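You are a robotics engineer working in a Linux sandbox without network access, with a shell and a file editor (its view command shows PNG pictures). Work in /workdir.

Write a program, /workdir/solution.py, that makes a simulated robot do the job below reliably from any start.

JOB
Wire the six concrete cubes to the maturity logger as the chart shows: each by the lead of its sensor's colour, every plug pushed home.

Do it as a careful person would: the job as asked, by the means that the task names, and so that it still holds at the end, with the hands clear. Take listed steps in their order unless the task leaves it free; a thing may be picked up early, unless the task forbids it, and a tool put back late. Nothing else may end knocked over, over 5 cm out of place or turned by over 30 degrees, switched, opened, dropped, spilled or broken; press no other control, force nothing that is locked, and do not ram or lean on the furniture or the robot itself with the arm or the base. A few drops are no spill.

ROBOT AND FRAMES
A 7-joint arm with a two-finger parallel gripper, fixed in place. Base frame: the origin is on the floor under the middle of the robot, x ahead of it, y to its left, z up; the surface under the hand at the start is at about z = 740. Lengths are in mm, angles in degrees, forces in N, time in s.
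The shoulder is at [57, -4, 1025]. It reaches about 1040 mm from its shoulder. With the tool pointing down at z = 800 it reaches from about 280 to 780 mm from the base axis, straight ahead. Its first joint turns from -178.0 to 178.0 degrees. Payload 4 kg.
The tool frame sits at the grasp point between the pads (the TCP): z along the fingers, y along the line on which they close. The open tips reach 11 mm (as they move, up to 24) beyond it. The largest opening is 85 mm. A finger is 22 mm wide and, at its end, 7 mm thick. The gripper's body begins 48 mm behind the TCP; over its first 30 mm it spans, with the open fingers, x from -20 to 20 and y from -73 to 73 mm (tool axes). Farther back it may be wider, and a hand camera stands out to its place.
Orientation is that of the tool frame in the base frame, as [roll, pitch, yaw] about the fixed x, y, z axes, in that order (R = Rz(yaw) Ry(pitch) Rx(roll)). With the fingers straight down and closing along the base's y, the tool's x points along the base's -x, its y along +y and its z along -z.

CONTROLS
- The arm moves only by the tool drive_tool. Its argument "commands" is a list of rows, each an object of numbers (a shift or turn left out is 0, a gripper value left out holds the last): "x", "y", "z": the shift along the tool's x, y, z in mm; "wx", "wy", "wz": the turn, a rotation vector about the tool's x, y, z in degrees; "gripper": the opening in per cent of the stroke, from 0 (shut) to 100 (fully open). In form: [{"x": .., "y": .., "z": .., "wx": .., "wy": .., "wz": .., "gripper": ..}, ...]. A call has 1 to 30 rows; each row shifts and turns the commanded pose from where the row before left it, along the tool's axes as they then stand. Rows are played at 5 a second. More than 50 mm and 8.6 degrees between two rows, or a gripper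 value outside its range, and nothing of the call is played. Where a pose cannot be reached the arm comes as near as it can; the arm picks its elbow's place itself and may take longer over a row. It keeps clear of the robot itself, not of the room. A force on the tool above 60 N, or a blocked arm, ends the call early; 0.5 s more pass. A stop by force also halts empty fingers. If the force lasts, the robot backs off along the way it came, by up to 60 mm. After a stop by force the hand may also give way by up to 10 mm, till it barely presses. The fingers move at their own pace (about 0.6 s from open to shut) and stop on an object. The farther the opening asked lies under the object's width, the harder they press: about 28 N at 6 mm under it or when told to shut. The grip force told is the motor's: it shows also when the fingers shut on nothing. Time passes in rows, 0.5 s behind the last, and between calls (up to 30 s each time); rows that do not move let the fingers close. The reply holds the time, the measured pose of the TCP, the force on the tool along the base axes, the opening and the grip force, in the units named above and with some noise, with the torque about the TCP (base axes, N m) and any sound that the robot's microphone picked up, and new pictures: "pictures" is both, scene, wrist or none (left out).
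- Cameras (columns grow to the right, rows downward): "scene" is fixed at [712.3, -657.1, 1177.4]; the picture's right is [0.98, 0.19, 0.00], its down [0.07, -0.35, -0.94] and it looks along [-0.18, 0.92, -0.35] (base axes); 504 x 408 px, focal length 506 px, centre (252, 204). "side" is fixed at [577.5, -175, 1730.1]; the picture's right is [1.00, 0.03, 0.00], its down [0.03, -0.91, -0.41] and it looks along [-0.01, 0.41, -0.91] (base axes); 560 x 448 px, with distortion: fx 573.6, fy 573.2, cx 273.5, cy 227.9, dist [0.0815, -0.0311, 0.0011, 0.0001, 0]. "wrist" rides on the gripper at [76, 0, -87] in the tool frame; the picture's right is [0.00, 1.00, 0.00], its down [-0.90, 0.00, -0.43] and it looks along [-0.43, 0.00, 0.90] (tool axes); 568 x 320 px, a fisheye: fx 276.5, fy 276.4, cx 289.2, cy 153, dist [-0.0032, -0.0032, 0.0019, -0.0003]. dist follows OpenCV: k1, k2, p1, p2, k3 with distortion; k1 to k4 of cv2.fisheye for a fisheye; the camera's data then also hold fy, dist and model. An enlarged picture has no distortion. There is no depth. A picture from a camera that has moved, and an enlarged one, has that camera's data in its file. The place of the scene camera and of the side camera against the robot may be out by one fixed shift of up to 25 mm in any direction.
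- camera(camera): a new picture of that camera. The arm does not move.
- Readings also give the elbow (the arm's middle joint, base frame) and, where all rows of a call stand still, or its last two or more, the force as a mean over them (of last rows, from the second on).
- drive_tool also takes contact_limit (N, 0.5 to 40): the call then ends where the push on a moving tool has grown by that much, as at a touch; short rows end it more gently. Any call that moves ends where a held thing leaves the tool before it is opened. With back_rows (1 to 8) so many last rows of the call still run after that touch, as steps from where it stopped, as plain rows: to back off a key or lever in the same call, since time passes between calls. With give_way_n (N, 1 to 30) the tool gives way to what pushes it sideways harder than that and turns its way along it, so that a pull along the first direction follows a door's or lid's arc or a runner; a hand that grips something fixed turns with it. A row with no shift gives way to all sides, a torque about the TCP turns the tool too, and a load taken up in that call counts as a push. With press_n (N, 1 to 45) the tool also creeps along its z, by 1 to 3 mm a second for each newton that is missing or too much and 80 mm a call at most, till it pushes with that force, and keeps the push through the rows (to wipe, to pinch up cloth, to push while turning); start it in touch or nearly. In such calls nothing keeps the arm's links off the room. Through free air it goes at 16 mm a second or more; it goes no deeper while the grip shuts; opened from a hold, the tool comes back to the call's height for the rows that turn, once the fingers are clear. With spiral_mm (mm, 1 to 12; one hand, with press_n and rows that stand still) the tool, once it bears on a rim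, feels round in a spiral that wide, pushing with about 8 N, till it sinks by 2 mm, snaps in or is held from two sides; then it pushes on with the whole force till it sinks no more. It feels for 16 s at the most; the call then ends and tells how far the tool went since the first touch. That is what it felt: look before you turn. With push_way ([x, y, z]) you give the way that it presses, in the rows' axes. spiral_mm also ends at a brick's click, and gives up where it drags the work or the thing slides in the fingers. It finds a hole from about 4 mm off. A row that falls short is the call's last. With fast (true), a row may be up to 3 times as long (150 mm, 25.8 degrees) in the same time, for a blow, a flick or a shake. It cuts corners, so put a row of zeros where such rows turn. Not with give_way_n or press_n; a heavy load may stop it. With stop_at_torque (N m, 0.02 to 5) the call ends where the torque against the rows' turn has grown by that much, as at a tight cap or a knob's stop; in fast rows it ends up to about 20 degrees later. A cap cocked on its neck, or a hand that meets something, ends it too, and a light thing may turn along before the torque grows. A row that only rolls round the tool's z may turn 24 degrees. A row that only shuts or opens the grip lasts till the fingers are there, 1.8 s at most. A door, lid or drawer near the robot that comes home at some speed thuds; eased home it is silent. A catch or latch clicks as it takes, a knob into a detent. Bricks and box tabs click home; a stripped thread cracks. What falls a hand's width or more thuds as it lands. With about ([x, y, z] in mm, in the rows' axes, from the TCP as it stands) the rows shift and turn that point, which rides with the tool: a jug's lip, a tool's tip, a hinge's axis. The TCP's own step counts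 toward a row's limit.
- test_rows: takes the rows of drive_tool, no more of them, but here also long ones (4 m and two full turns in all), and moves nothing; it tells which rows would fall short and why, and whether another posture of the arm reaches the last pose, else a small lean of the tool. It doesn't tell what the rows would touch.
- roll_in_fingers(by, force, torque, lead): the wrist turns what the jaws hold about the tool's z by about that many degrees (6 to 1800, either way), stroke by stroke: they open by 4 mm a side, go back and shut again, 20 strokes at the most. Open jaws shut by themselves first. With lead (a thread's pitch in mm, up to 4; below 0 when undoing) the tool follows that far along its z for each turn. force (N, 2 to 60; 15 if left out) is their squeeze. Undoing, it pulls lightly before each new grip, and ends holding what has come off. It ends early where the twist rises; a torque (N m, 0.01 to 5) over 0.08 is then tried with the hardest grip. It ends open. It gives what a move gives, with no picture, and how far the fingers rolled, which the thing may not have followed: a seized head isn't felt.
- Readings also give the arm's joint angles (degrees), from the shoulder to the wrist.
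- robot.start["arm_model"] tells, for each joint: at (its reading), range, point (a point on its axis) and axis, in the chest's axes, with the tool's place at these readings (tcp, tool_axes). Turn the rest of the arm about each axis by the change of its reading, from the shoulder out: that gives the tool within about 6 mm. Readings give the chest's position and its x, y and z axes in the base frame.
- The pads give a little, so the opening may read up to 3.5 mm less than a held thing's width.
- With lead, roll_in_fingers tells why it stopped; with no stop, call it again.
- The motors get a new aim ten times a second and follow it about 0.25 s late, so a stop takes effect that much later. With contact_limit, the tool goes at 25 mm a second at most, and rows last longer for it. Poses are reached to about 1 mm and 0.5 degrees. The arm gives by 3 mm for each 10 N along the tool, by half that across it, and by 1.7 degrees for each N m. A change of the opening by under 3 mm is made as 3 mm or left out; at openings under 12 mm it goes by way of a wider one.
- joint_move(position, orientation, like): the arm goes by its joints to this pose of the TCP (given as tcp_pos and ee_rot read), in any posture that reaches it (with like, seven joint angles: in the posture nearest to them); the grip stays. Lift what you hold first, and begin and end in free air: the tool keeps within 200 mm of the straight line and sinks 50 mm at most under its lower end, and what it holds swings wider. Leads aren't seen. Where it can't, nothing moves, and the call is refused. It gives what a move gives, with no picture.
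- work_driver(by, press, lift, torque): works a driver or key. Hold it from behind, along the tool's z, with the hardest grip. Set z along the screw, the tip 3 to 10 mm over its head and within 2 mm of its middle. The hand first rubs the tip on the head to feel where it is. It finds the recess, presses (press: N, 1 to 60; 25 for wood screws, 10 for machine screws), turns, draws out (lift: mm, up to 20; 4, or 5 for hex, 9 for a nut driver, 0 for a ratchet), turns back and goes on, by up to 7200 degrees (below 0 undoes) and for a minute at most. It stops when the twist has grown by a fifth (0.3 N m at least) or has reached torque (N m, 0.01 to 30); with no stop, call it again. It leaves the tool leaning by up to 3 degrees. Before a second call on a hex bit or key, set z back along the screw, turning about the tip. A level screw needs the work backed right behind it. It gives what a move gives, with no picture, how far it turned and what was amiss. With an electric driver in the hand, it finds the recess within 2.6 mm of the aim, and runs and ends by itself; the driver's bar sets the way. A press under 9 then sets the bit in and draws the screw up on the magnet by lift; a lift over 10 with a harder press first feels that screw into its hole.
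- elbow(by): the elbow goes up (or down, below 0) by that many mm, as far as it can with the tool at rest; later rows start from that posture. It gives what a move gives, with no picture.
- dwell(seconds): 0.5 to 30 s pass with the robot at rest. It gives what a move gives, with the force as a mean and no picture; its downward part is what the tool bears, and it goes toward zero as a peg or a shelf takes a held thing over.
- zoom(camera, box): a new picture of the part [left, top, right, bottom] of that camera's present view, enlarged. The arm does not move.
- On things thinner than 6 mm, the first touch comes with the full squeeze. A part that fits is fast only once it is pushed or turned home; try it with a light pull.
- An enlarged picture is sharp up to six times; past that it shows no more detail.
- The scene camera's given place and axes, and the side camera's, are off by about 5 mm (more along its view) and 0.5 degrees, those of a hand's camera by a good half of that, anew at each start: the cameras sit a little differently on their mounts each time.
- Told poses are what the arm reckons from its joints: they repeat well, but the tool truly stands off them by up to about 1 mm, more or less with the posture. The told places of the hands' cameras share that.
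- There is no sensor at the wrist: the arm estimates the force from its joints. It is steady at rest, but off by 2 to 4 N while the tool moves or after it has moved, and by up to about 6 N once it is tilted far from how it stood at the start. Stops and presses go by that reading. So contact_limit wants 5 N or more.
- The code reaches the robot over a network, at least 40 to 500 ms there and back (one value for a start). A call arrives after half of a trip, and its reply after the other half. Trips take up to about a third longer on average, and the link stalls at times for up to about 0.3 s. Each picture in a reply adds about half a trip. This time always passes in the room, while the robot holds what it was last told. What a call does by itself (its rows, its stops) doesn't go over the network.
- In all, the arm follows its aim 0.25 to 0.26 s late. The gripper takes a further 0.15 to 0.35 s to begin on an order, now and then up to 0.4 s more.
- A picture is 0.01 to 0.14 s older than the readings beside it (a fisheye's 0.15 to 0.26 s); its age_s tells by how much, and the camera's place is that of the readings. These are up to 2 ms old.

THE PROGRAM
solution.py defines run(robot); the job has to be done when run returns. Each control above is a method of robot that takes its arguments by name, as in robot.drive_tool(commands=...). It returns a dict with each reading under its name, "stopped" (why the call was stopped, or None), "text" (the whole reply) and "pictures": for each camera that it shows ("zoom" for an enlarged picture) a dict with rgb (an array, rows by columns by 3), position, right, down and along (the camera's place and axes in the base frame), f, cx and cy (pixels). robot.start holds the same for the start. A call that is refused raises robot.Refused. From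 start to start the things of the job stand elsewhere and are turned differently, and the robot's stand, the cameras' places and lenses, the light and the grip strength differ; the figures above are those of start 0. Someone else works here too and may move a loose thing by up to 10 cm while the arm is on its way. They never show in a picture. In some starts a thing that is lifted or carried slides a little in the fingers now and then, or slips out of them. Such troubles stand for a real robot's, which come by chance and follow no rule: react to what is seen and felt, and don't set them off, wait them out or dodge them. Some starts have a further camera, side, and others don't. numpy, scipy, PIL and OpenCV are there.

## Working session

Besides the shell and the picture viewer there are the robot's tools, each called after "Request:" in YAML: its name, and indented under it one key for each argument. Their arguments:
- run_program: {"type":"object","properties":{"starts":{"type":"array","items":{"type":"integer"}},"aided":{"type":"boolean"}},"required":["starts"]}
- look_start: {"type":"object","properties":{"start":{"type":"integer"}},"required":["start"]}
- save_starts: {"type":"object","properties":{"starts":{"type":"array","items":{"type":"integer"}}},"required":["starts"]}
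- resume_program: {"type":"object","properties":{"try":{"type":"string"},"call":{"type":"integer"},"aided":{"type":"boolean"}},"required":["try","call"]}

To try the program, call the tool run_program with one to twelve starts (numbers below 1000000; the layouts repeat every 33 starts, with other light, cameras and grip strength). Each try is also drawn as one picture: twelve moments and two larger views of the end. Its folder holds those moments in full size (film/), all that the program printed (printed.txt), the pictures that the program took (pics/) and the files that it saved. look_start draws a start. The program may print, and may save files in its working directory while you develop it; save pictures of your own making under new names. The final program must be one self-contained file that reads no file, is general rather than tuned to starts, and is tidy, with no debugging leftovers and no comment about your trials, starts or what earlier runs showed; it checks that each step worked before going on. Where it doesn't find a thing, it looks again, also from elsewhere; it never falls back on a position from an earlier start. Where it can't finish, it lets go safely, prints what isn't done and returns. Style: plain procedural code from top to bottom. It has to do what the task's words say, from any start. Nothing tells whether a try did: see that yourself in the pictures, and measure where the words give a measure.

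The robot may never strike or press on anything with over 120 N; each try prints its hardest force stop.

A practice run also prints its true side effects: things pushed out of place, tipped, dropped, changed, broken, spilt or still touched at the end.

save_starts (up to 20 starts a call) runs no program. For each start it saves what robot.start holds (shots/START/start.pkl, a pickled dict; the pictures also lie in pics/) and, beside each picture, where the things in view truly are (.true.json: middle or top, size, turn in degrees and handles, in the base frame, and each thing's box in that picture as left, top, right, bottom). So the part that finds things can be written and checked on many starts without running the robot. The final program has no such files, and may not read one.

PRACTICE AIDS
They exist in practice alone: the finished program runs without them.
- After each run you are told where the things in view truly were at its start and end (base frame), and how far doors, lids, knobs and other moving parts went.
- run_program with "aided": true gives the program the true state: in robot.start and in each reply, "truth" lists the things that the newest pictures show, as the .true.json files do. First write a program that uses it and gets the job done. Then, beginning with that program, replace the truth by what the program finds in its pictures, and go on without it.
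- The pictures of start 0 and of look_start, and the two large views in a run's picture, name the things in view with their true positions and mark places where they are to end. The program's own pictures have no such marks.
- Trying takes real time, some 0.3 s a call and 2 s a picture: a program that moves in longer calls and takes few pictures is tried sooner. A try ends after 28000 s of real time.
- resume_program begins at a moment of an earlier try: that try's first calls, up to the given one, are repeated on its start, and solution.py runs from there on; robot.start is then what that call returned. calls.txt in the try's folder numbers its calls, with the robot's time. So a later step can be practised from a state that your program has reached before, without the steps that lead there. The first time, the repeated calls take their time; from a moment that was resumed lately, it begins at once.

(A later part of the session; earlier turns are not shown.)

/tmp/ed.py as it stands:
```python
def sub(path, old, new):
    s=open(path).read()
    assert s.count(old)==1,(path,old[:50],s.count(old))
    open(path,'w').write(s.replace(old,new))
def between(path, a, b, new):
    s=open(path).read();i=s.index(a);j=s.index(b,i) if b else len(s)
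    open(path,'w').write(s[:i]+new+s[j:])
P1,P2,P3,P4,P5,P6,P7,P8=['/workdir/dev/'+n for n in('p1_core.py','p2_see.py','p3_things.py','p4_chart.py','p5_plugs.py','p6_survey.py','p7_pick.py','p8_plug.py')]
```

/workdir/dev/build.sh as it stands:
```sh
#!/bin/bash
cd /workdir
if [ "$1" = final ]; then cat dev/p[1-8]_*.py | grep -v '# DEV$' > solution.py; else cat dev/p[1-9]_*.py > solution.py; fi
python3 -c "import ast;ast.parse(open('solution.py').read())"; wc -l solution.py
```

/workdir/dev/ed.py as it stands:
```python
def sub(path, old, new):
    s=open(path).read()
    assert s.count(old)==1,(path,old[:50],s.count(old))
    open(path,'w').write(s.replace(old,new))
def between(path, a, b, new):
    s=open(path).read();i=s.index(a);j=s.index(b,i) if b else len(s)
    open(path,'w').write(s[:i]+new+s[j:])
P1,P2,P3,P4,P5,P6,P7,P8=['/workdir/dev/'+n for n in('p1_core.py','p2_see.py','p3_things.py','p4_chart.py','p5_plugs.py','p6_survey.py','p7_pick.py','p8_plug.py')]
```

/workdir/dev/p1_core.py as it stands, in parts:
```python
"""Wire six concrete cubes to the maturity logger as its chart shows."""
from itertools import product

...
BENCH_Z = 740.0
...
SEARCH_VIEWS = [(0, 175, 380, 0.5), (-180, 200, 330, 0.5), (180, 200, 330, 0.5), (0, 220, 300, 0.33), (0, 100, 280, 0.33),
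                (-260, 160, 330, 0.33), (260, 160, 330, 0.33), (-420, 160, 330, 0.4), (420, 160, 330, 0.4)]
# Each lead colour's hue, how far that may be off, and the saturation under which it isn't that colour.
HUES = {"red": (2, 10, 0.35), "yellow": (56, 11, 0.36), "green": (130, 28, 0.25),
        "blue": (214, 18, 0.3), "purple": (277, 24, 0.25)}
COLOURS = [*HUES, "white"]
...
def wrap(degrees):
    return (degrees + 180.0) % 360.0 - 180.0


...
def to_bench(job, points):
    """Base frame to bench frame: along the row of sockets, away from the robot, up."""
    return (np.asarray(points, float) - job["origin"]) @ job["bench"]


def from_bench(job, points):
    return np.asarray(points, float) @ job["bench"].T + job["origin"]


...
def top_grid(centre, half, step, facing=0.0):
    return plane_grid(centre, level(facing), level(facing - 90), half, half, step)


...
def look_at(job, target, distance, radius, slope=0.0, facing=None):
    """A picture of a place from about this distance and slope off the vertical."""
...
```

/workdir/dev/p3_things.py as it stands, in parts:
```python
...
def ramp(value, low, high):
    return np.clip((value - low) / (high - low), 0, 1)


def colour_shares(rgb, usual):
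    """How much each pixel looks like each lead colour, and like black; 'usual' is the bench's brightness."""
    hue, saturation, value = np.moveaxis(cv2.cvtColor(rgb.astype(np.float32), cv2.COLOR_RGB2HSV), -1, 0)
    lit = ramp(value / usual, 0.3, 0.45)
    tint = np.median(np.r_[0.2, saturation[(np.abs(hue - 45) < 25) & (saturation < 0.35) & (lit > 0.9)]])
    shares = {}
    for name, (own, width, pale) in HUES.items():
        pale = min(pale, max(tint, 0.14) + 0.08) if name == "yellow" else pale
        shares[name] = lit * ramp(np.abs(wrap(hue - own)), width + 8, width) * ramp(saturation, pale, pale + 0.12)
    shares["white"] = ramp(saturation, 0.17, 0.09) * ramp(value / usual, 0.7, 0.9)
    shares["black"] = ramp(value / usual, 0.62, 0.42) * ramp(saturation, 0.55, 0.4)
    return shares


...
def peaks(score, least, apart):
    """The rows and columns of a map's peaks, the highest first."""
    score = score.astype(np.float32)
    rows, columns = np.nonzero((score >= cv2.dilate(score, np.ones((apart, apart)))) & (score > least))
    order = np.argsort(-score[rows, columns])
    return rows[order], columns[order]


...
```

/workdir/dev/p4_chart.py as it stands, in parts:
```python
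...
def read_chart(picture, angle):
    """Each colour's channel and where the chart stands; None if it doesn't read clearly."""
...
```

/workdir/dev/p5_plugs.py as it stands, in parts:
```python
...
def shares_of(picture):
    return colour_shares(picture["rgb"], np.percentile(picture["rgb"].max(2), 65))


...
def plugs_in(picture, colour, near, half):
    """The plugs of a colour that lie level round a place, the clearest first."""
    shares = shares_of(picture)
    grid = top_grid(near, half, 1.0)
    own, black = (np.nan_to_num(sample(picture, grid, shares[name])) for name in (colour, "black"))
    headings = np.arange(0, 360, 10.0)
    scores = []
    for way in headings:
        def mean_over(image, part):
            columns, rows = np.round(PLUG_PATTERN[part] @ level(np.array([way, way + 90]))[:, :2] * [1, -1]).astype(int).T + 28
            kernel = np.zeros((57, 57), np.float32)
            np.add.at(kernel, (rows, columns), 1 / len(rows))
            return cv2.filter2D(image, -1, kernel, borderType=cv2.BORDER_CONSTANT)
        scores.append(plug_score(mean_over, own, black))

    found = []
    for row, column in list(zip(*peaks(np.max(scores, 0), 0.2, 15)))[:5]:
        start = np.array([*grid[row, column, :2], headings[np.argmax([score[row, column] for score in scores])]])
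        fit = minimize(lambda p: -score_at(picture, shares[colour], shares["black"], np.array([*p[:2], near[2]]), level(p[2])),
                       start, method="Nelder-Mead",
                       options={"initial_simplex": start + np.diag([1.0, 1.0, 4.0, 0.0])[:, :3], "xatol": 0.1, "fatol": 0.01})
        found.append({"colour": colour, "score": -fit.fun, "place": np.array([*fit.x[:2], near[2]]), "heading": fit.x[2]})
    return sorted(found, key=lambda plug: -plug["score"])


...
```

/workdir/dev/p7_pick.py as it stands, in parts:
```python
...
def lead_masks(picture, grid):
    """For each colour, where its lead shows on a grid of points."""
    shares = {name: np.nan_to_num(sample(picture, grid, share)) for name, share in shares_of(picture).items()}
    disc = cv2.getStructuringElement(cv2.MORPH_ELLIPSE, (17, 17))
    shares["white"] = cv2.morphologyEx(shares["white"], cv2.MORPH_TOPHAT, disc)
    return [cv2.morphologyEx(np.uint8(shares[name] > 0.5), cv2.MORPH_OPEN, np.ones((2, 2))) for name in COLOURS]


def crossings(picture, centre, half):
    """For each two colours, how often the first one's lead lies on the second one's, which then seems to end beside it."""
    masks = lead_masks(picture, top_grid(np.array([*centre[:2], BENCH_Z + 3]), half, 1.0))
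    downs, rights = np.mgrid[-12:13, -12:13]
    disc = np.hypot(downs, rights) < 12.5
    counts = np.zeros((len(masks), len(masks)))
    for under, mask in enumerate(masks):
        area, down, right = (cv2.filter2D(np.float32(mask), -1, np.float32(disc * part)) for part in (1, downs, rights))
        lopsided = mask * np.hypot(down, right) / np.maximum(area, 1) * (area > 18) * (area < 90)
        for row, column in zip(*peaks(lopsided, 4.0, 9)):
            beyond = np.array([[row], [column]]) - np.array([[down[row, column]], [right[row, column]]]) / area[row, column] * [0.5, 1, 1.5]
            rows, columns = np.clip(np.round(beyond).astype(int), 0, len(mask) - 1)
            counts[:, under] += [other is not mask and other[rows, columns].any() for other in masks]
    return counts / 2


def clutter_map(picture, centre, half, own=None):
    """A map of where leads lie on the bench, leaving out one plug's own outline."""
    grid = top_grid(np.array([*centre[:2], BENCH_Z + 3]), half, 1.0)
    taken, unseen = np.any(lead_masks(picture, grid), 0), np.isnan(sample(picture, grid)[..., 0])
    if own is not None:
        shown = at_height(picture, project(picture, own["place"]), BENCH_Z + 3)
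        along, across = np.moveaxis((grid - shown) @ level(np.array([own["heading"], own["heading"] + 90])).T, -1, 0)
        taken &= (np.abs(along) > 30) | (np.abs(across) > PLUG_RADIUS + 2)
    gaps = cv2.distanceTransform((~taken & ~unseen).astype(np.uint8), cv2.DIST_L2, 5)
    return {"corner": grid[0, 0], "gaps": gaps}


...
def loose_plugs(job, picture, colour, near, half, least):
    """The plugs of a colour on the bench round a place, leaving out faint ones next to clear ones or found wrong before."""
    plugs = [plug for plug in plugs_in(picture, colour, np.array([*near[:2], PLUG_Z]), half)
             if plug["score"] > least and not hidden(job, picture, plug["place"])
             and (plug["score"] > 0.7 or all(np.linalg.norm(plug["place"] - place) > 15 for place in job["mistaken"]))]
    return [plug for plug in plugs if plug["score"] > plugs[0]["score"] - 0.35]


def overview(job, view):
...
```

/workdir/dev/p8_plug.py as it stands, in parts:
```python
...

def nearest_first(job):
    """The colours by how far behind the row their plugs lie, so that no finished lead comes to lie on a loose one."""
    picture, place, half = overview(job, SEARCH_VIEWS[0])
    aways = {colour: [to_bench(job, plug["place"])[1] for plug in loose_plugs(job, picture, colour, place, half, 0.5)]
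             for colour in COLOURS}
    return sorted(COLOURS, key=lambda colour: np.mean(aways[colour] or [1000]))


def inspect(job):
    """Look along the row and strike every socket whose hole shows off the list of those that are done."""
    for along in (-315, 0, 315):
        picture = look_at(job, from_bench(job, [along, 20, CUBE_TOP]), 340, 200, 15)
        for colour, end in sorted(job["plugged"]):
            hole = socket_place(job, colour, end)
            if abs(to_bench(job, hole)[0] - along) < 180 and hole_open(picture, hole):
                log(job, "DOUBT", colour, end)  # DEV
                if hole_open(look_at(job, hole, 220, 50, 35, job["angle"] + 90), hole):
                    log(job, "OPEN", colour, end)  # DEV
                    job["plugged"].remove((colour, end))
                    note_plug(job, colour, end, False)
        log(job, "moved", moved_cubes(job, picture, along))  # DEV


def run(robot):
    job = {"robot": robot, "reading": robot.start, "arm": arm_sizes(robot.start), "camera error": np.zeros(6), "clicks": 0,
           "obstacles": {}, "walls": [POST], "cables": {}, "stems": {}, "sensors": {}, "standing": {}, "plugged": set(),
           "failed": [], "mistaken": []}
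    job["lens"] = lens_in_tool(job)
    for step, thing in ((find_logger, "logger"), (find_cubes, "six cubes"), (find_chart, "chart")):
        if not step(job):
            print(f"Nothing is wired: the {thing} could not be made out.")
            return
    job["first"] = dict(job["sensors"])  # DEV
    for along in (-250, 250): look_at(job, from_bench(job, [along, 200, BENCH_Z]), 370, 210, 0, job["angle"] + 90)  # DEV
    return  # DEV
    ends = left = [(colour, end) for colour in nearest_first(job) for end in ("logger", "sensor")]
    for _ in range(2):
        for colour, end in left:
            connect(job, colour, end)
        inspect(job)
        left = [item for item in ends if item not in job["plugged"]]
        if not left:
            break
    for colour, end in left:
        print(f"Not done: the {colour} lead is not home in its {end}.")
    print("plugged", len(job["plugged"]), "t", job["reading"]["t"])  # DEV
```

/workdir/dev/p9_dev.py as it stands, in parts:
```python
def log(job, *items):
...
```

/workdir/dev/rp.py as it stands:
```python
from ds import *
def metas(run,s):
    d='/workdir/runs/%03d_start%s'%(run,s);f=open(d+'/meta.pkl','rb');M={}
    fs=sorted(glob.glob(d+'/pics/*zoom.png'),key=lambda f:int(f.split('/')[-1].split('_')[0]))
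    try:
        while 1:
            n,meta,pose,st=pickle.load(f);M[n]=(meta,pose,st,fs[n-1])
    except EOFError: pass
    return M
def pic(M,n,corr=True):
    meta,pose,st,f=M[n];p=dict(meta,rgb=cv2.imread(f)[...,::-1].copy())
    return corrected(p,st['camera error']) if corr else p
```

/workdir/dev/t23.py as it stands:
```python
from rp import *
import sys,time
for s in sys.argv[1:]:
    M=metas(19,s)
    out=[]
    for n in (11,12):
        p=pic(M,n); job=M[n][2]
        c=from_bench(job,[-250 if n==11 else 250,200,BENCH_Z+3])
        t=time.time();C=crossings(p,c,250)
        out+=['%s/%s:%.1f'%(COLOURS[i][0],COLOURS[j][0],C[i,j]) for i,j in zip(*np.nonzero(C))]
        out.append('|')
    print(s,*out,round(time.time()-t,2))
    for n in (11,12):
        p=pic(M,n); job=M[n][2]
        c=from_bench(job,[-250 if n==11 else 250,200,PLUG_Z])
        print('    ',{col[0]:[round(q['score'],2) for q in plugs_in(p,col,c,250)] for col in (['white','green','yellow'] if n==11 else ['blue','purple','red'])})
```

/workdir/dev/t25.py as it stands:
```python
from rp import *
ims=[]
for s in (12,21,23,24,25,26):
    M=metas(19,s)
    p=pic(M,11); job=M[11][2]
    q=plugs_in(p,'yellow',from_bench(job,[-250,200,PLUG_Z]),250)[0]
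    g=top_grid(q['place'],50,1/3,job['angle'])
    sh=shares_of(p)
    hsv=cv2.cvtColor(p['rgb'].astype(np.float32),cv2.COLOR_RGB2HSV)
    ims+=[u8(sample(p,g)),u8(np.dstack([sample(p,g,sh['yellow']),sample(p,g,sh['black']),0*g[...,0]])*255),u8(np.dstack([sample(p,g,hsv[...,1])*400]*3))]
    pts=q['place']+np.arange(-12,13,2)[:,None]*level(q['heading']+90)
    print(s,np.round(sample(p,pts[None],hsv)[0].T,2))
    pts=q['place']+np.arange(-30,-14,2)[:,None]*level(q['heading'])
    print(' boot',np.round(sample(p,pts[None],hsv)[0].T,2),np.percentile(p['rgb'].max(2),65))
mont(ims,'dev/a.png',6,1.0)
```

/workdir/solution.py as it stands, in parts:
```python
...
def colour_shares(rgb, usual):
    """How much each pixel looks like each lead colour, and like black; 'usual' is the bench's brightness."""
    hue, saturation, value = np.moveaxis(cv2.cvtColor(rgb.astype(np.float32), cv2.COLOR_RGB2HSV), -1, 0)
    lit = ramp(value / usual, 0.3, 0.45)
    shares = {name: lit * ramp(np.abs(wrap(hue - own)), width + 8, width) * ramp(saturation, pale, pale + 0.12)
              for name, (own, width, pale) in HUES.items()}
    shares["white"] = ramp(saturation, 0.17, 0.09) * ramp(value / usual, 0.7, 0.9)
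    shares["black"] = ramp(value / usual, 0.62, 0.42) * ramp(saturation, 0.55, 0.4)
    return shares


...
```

View /workdir/dev/a.png

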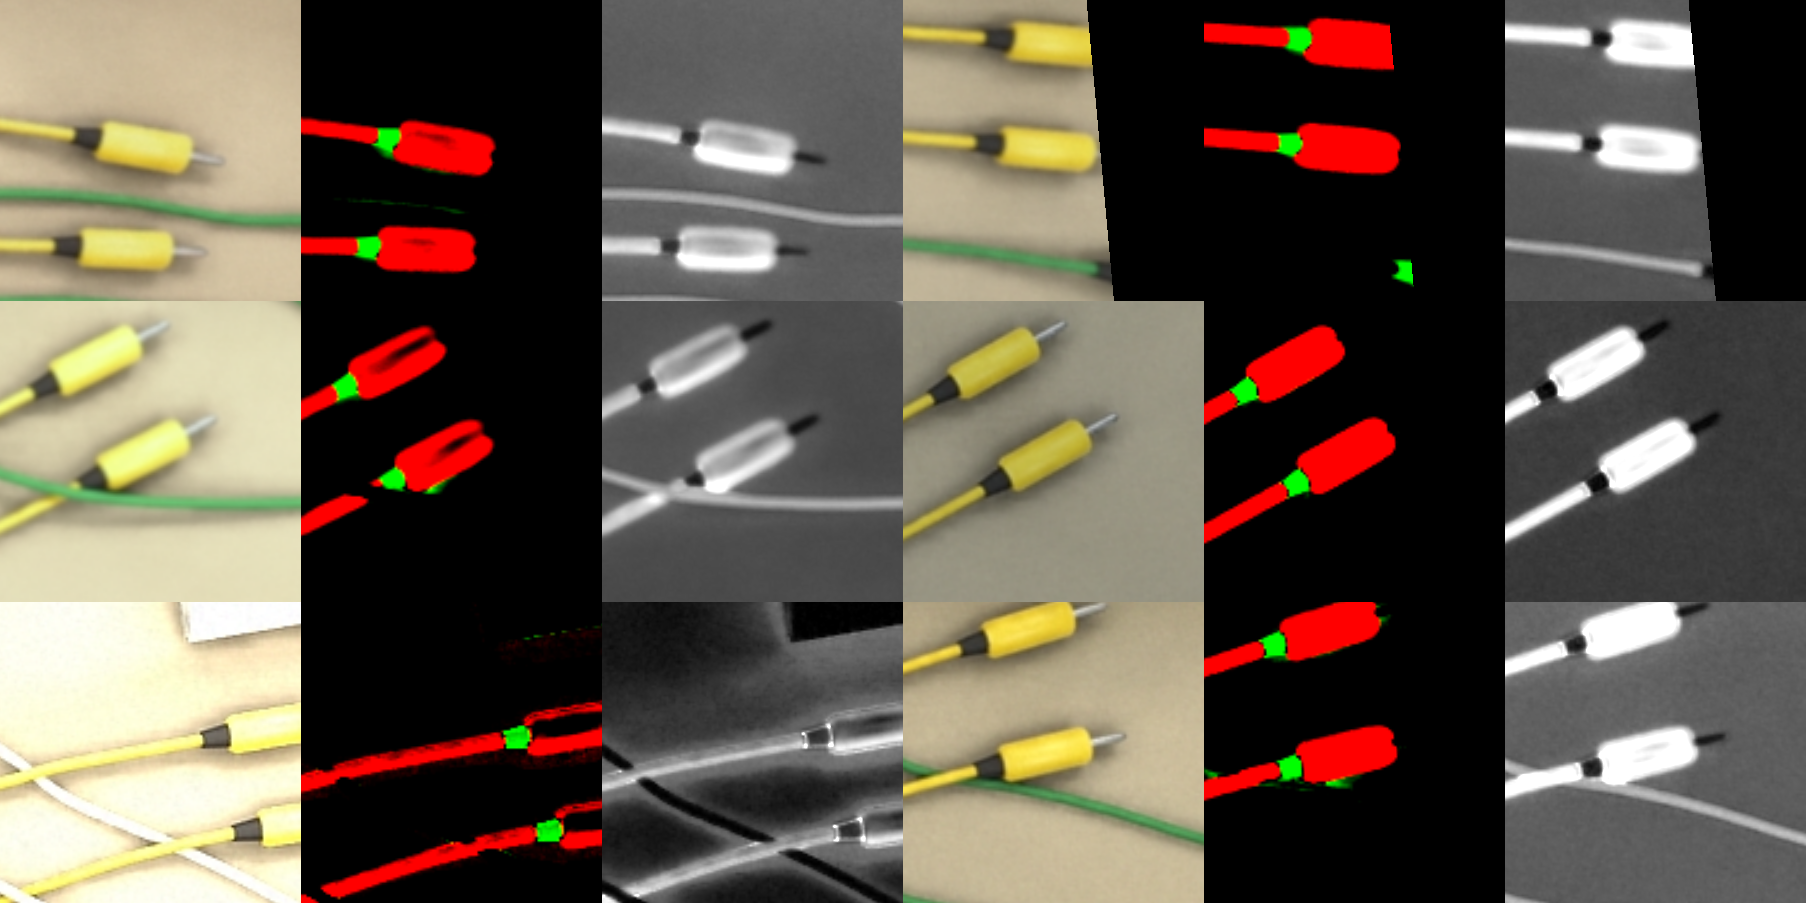

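```bash
cd /workdir; cat > /tmp/e4.py <<'EOF'
import sys; sys.path.insert(0,'/workdir/dev')
from ed import *
P=P3 if 'def colour_shares' in open(P3).read() else P2
between(P,'    tint = np.median(','    shares["white"] = ramp','''    shares = {name: lit * ramp(np.abs(wrap(hue - own)), width + 8, width) * ramp(saturation, pale, pale + 0.12)
              for name, (own, width, pale) in HUES.items()}
    yellowness = (rgb[..., :2].min(-1) - np.float32(rgb[..., 2])) / usual
    shares["yellow"] *= ramp(yellowness - np.median(yellowness[value > 0.7 * usual]), 0.1, 0.24)
''')
sub(P1,'"yellow": (56, 11, 0.36)','"yellow": (58, 12, 0.2)')
sub(P5,'''    shares = shares_of(picture)
    grid = top_grid(near, half, 1.0)
''','''    shares = shares_of(picture)
    gleam = int(3 * picture["f"] / np.linalg.norm(near - picture["position"])) * 2 + 1
    if colour != "white":
        shares[colour] = cv2.morphologyEx(np.float32(shares[colour]), cv2.MORPH_CLOSE, np.ones((gleam, gleam)))
    grid = top_grid(near, half, 1.0)
''')
between(P7,'def crossings','def clutter_map','''def crossings(picture, centre, half):
    """For each two colours, how often the first one's lead lies on the second one's, which then seems to end beside it."""
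    masks = lead_masks(picture, top_grid(np.array([*centre[:2], BENCH_Z + 3]), half, 1.0))
    for mask in masks:
        _, labels, stats, _ = cv2.connectedComponentsWithStats(mask)
        mask[np.hypot(stats[:, cv2.CC_STAT_WIDTH], stats[:, cv2.CC_STAT_HEIGHT])[labels] < 24] = 0
    near = [cv2.dilate(mask, np.ones((3, 3))) for mask in masks]
    downs, rights = np.mgrid[-12:13, -12:13]
    disc = np.hypot(downs, rights) < 12.5
    counts = np.zeros((len(masks), len(masks)))
    for under, mask in enumerate(masks):
        area, *sums = (cv2.filter2D(np.float32(mask), -1, np.float32(disc * part)) for part in (1, downs, rights))
        inward = np.array(sums) / np.maximum(area, 1)
        for row, column in zip(*peaks(mask * np.hypot(*inward) * (area < 90), 4.0, 9)):
            beyond = np.array([[row], [column]]) - inward[:, row, column, None] * [0.4, 0.8, 1.2, 1.6, 2.0]
            rows, columns = np.clip(np.round(beyond).astype(int), 0, len(mask) - 1)
            counts[:, under] += [over != under and other[rows, columns].any() for over, other in enumerate(near)]
    return counts / 2


''')
EOF
python3 /tmp/e4.py; python3 dev/t23.py 12 14 16 17 20 21 22 23 24 25 26 27 | sed 's/np.float..//g;s/[()]//g'; python3 dev/t25.py >/dev/null
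```

```text
12 y/g:0.5 | r/p:0.5 p/r:1.0 | 0.4
     {'w': [0.98, 0.97, 0.43, 0.41, 0.24], 'g': [], 'y': [0.96, 0.96, 0.44, 0.41, 0.27]}
     {'b': [0.99, 0.99, 0.3, 0.27, 0.22], 'p': [1.0, 0.99, 0.3, 0.29], 'r': [0.97, 0.97, 0.44, 0.42, 0.22]}
14 y/g:1.0 g/y:0.5 | | 0.41
     {'w': [0.99, 0.49, 0.43, 0.28, 0.24], 'g': [1.0, 1.0, 0.38, 0.35], 'y': [0.96, 0.96, 0.47, 0.45, 0.23]}
     {'b': [0.99, 0.95, 0.33, 0.31, 0.21], 'p': [0.99, 0.99, 0.31, 0.3], 'r': [0.43, 0.42, 0.25, 0.2, 0.19]}
16 w/g:3.0 | r/p:1.0 p/r:1.0 | 0.37
     {'w': [0.99, 0.99, 0.4, 0.38, 0.31], 'g': [0.37, 0.22, 0.21, 0.21, 0.21], 'y': [0.97, 0.97, 0.44, 0.43, 0.2]}
     {'b': [0.89, 0.35, 0.34, 0.32, 0.2], 'p': [1.0, 0.99, 0.33, 0.32], 'r': [0.97, 0.96, 0.43, 0.42, 0.23]}
17 y/g:1.0 g/y:1.0 | | 0.35
     {'w': [0.49, 0.42, 0.41, 0.41, 0.35], 'g': [1.0, 1.0, 0.34, 0.34, 0.29], 'y': [0.98, 0.97, 0.45, 0.45, 0.35]}
     {'b': [0.99, 0.89, 0.38, 0.37, 0.35], 'p': [0.37, 0.36, 0.31, 0.3, 0.26], 'r': [0.97, 0.89, 0.38, 0.35]}
20 | r/p:0.5 b/r:0.5 p/r:0.5 | 0.37
     {'w': [0.97, 0.95, 0.54, 0.42, 0.21], 'g': [1.0, 0.99, 0.39, 0.37], 'y': [0.29, 0.28, 0.23, 0.23, 0.21]}
     {'b': [0.99, 0.98, 0.36, 0.35, 0.26], 'p': [0.99, 0.99, 0.35, 0.34, 0.22], 'r': [0.99, 0.99, 0.44, 0.43, 0.41]}
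21 | | 0.37
     {'w': [0.94, 0.92, 0.49, 0.45, 0.22], 'g': [0.37, 0.33], 'y': [0.9, 0.87, 0.49, 0.47, 0.24]}
     {'b': [0.99, 0.98, 0.37, 0.37, 0.36], 'p': [1.0, 0.99, 0.29, 0.29], 'r': [0.95, 0.85, 0.42, 0.39, 0.19]}
22 w/g:1.0 | | 0.36
     {'w': [0.97, 0.93, 0.34, 0.33, 0.23], 'g': [0.36, 0.35, 0.32, 0.31], 'y': [0.97, 0.96, 0.4, 0.4]}
     {'b': [0.99, 0.94, 0.37, 0.37, 0.36], 'p': [0.99, 0.99, 0.29, 0.29], 'r': [0.42, 0.29, 0.28, 0.22, 0.21]}
23 g/y:0.5 | r/b:1.0 b/r:0.5 p/r:0.5 | 0.36
     {'w': [0.37, 0.37, 0.36, 0.33, 0.31], 'g': [0.32, 0.29, 0.25, 0.23], 'y': [0.95, 0.94, 0.45, 0.34, 0.19]}
     {'b': [1.0, 0.92, 0.33, 0.31, 0.27], 'p': [0.99, 0.99, 0.37, 0.35, 0.27], 'r': [0.98, 0.98, 0.4, 0.4, 0.3]}
24 g/w:0.5 w/y:1.5 w/g:2.0 | | 0.37
     {'w': [0.88, 0.8, 0.47, 0.39, 0.29], 'g': [0.6, 0.47, 0.41, 0.35, 0.35], 'y': [0.94, 0.94, 0.49, 0.49, 0.38]}
     {'b': [0.99, 0.99, 0.4, 0.35, 0.29], 'p': [0.98, 0.97, 0.32, 0.32, 0.31], 'r': [0.98, 0.93, 0.39, 0.38, 0.19]}
25 g/w:1.5 w/g:2.0 | b/w:1.0 p/w:0.5 | 0.36
     {'w': [0.93, 0.88, 0.52, 0.51, 0.35], 'g': [0.29, 0.25, 0.24, 0.2], 'y': [0.51, 0.43, 0.4, 0.4, 0.2]}
     {'b': [1.0, 0.99, 0.33, 0.3, 0.22], 'p': [1.0, 1.0, 0.38, 0.3, 0.26], 'r': [0.99, 0.99, 0.37, 0.37]}
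26 y/g:3.0 g/y:0.5 | r/p:1.0 p/r:0.5 | 0.35
     {'w': [0.99, 0.99, 0.4, 0.2, 0.14], 'g': [0.38, 0.29, 0.21], 'y': [0.97, 0.96, 0.46, 0.43, 0.23]}
     {'b': [1.0, 0.92, 0.35, 0.34, 0.34], 'p': [1.0, 1.0, 0.31, 0.31], 'r': [0.96, 0.76, 0.42, 0.38, 0.23]}
27 g/w:0.5 w/y:0.5 | | 0.35
     {'w': [1.0, 0.65, 0.44, 0.38, 0.15], 'g': [0.64, 0.43, 0.36, 0.36, 0.33], 'y': [0.97, 0.97, 0.44, 0.42, 0.31]}
     {'b': [0.68, 0.43, 0.43, 0.34, 0.33], 'p': [0.99, 0.99, 0.32, 0.32], 'r': [0.97, 0.9, 0.42, 0.38, 0.18]}
```

View /workdir/dev/a.png

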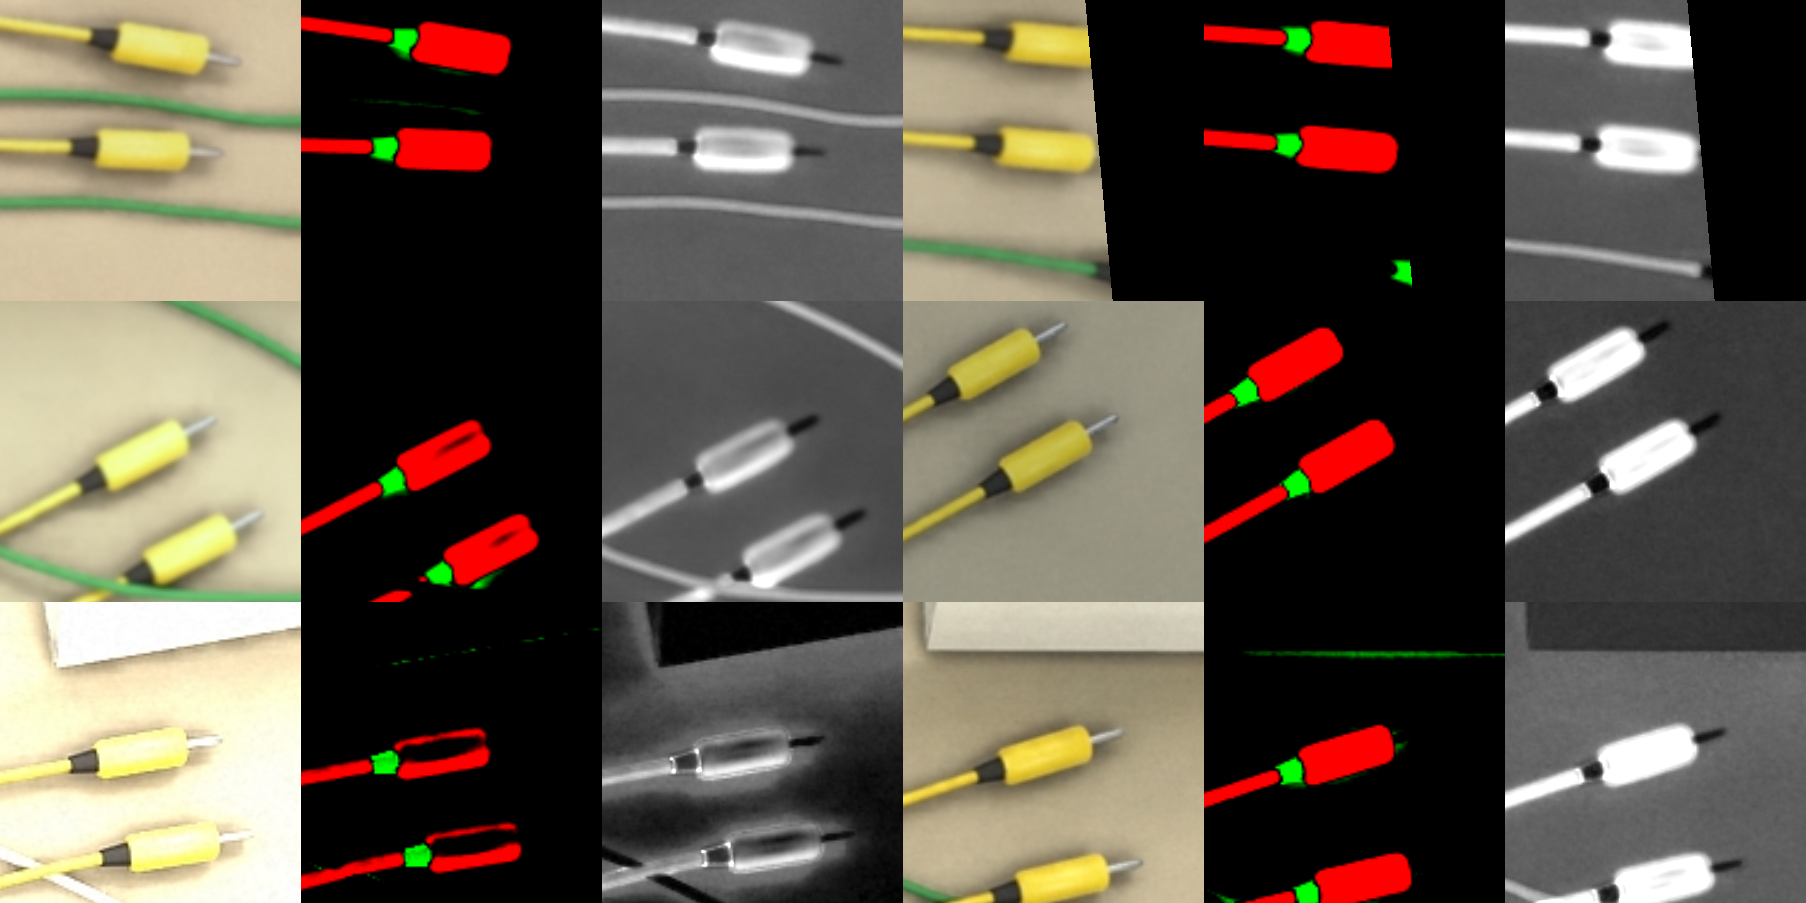

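```bash
cd /workdir; cat > /tmp/e5.py <<'EOF'
import sys; sys.path.insert(0,'/workdir/dev')
from ed import *
sub(P5,'''    gleam = int(3 * picture["f"] / np.linalg.norm(near - picture["position"])) * 2 + 1
    if colour != "white":
        shares[colour] = cv2.morphologyEx(np.float32(shares[colour]), cv2.MORPH_CLOSE, np.ones((gleam, gleam)))
''','''    if colour != "white":
        gleam = int(5 * picture["f"] / np.linalg.norm(near - picture["position"])) * 2 + 1
        closed = cv2.morphologyEx(np.float32(shares[colour]), cv2.MORPH_CLOSE, cv2.getStructuringElement(cv2.MORPH_ELLIPSE, (gleam, gleam)))
        shares[colour] = np.where(picture["rgb"].max(2) > 235, closed, shares[colour])
''')
EOF
python3 /tmp/e5.py; python3 dev/t23.py 12 23 25 | sed 's/np.float..//g;s/[()]//g'; python3 - <<'EOF'
import glob,cv2,numpy as np
o=[]
for f in glob.glob('/workdir/shots/*/pics/*wrist.png'):
    i=cv2.imread(f)[...,::-1];v=i.max(2)
    sel=(v>np.percentile(v,55))&(v<=np.percentile(v,80))
    o.append((int(np.percentile(v,65)),f.split('/')[3],np.round(i[sel].mean(0)).astype(int).tolist()))
print(sorted(o))
EOF
```

```text
12 y/g:0.5 | r/p:0.5 p/r:1.0 | 0.36
     {'w': [0.98, 0.97, 0.43, 0.41, 0.24], 'g': [], 'y': [0.96, 0.96, 0.44, 0.41, 0.27]}
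     {'b': [0.99, 0.99, 0.3, 0.27, 0.22], 'p': [1.0, 0.99, 0.3, 0.29], 'r': [0.97, 0.97, 0.44, 0.42, 0.22]}
23 g/y:0.5 | r/b:1.0 b/r:0.5 p/r:0.5 | 0.35
     {'w': [0.37, 0.37, 0.36, 0.33, 0.31], 'g': [0.32, 0.29, 0.24, 0.21], 'y': [0.95, 0.94, 0.45, 0.34, 0.23]}
     {'b': [1.0, 0.92, 0.33, 0.31, 0.27], 'p': [0.99, 0.99, 0.37, 0.27, 0.27], 'r': [0.98, 0.98, 0.4, 0.4, 0.3]}
25 g/w:1.5 w/g:2.0 | b/w:1.0 p/w:0.5 | 0.37
     {'w': [0.93, 0.88, 0.52, 0.51, 0.35], 'g': [0.29, 0.25, 0.24, 0.2], 'y': [0.91, 0.86, 0.4, 0.4, 0.22]}
     {'b': [1.0, 0.99, 0.33, 0.3, 0.21], 'p': [1.0, 0.99, 0.36, 0.3, 0.29], 'r': [0.99, 0.99, 0.37, 0.37]}
[(159, '18', [160, 162, 150]), (159, '6', [160, 154, 136]), (167, '1000', [159, 167, 155]), (167, '24', [166, 166, 158]), (170, '19', [171, 166, 155]), (175, '13', [175, 167, 156]), (176, '1', [179, 164, 141]), (176, '32', [178, 160, 137]), (183, '35', [186, 165, 138]), (183, '5', [186, 170, 156]), (183, '9', [184, 182, 172]), (186, '22', [189, 170, 153]), (188, '20', [192, 184, 165]), (189, '3', [192, 183, 161]), (191, '21', [192, 183, 162]), (192, '10', [195, 174, 149]), (196, '34', [196, 193, 176]), (197, '100', [202, 179, 155]), (197, '17', [196, 192, 184]), (198, '26', [199, 190, 169]), (200, '14', [203, 189, 168]), (202, '28', [203, 195, 178]), (204, '31', [221, 202, 176]), (206, '8', [209, 190, 164]), (208, '12', [210, 197, 175]), (208, '15', [211, 194, 172]), (208, '4', [210, 202, 182]), (209, '27', [210, 199, 177]), (213, '11', [211, 207, 190]), (217, '16', [220, 203, 179]), (217, '33', [219, 210, 197]), (220, '23', [221, 218, 189]), (222, '0', [220, 220, 197]), (224, '29', [225, 205, 171]), (227, '66', [229, 220, 197]), (229, '30', [232, 220, 195]), (234, '7', [227, 231, 222]), (236, '67', [237, 223, 202]), (249, '25', [247, 241, 219]), (255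, '2', [254, 252, 241])]
```

```bash
cd /workdir; cat > /tmp/e6.py <<'EOF'
import sys; sys.path.insert(0,'/workdir/dev')
from ed import *
between(P8,'def nearest_first','def inspect','''def lead_order(job):
    """The colours in the order of work: a lead before those it lies on, and else the one nearest to the row first.

    A lead drawn out from under a loose one drags it along, and a far lead would come to lie on the nearer ones.
    """
    lies_on = np.zeros((len(COLOURS),) * 2, bool)
    for along in (250, -250):
        place = from_bench(job, [along, 215, BENCH_Z])
        lies_on |= crossings(look_at(job, place, 370, 220, 0, job["angle"] + 90), place, 250) > 0
    picture, place, half = overview(job, SEARCH_VIEWS[0])
    aways = np.array([np.mean([to_bench(job, plug["place"])[1] for plug in loose_plugs(job, picture, colour, place, half, 0.5)] or [400])
                      for colour in COLOURS])
    drawbacks = 1000 * lies_on.T + np.maximum(aways[:, None] - aways, 0)
    order = min(permutations(range(len(COLOURS))), key=lambda order: np.triu(drawbacks[np.ix_(order, order)]).sum())
    log(job, "order", [COLOURS[i] for i in order], [COLOURS[i][0] + "/" + COLOURS[j][0] for i, j in zip(*np.nonzero(lies_on))])  # DEV
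    return [COLOURS[index] for index in order]


''')
sub(P8,'''    for along in (-250, 250): look_at(job, from_bench(job, [along, 200, BENCH_Z]), 370, 210, 0, job["angle"] + 90)  # DEV
    return  # DEV
''','')
sub(P8,'nearest_first(job)','lead_order(job)')
sub(P1,'from itertools import product','from itertools import permutations, product')
EOF
python3 /tmp/e6.py; dev/build.sh; cat > dev/t26.py <<'EOF'
from rp import *
import glob
for d in sorted(glob.glob('runs/019_start*'))+sorted(glob.glob('runs/015_start*')):
    s=d.split('start')[1];M=metas(int(d[5:8]),s)
    n=max(k for k in M if 'channels' not in M[k][2])
    r=read_chart(pic(M,n),M[n][2]['angle'])
    print(s,n,r and list(r[0].values()),end='; ')
EOF
python3 dev/t26.py
```

```text
1560 solution.py
12 10 [4, 1, 5, 2, 6, 3]; 14 10 [4, 1, 5, 2, 6, 3]; 16 10 [4, 1, 5, 2, 6, 3]; 17 10 [4, 1, 5, 2, 6, 3]; 20 10 [4, 1, 5, 2, 6, 3]; 21 10 [4, 1, 5, 2, 6, 3]; 22 10 [4, 1, 5, 2, 6, 3]; 23 10 [4, 1, 5, 2, 6, 3]; 24 10 [4, 1, 5, 2, 6, 3]; 25 10 [4, 1, 5, 2, 6, 3]; 26 10 [4, 1, 5, 2, 6, 3]; 27 10 [4, 1, 5, 2, 6, 3]; 0 10 [4, 1, 5, 2, 6, 3]; 10 10 [4, 1, 5, 2, 6, 3]; 13 10 [4, 1, 5, 2, 6, 3]; 3 10 [4, 1, 5, 2, 6, 3]; 8 10 [4, 1, 5, 2, 6, 3]; 9 10 [4, 1, 5, 2, 6, 3]; 
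```

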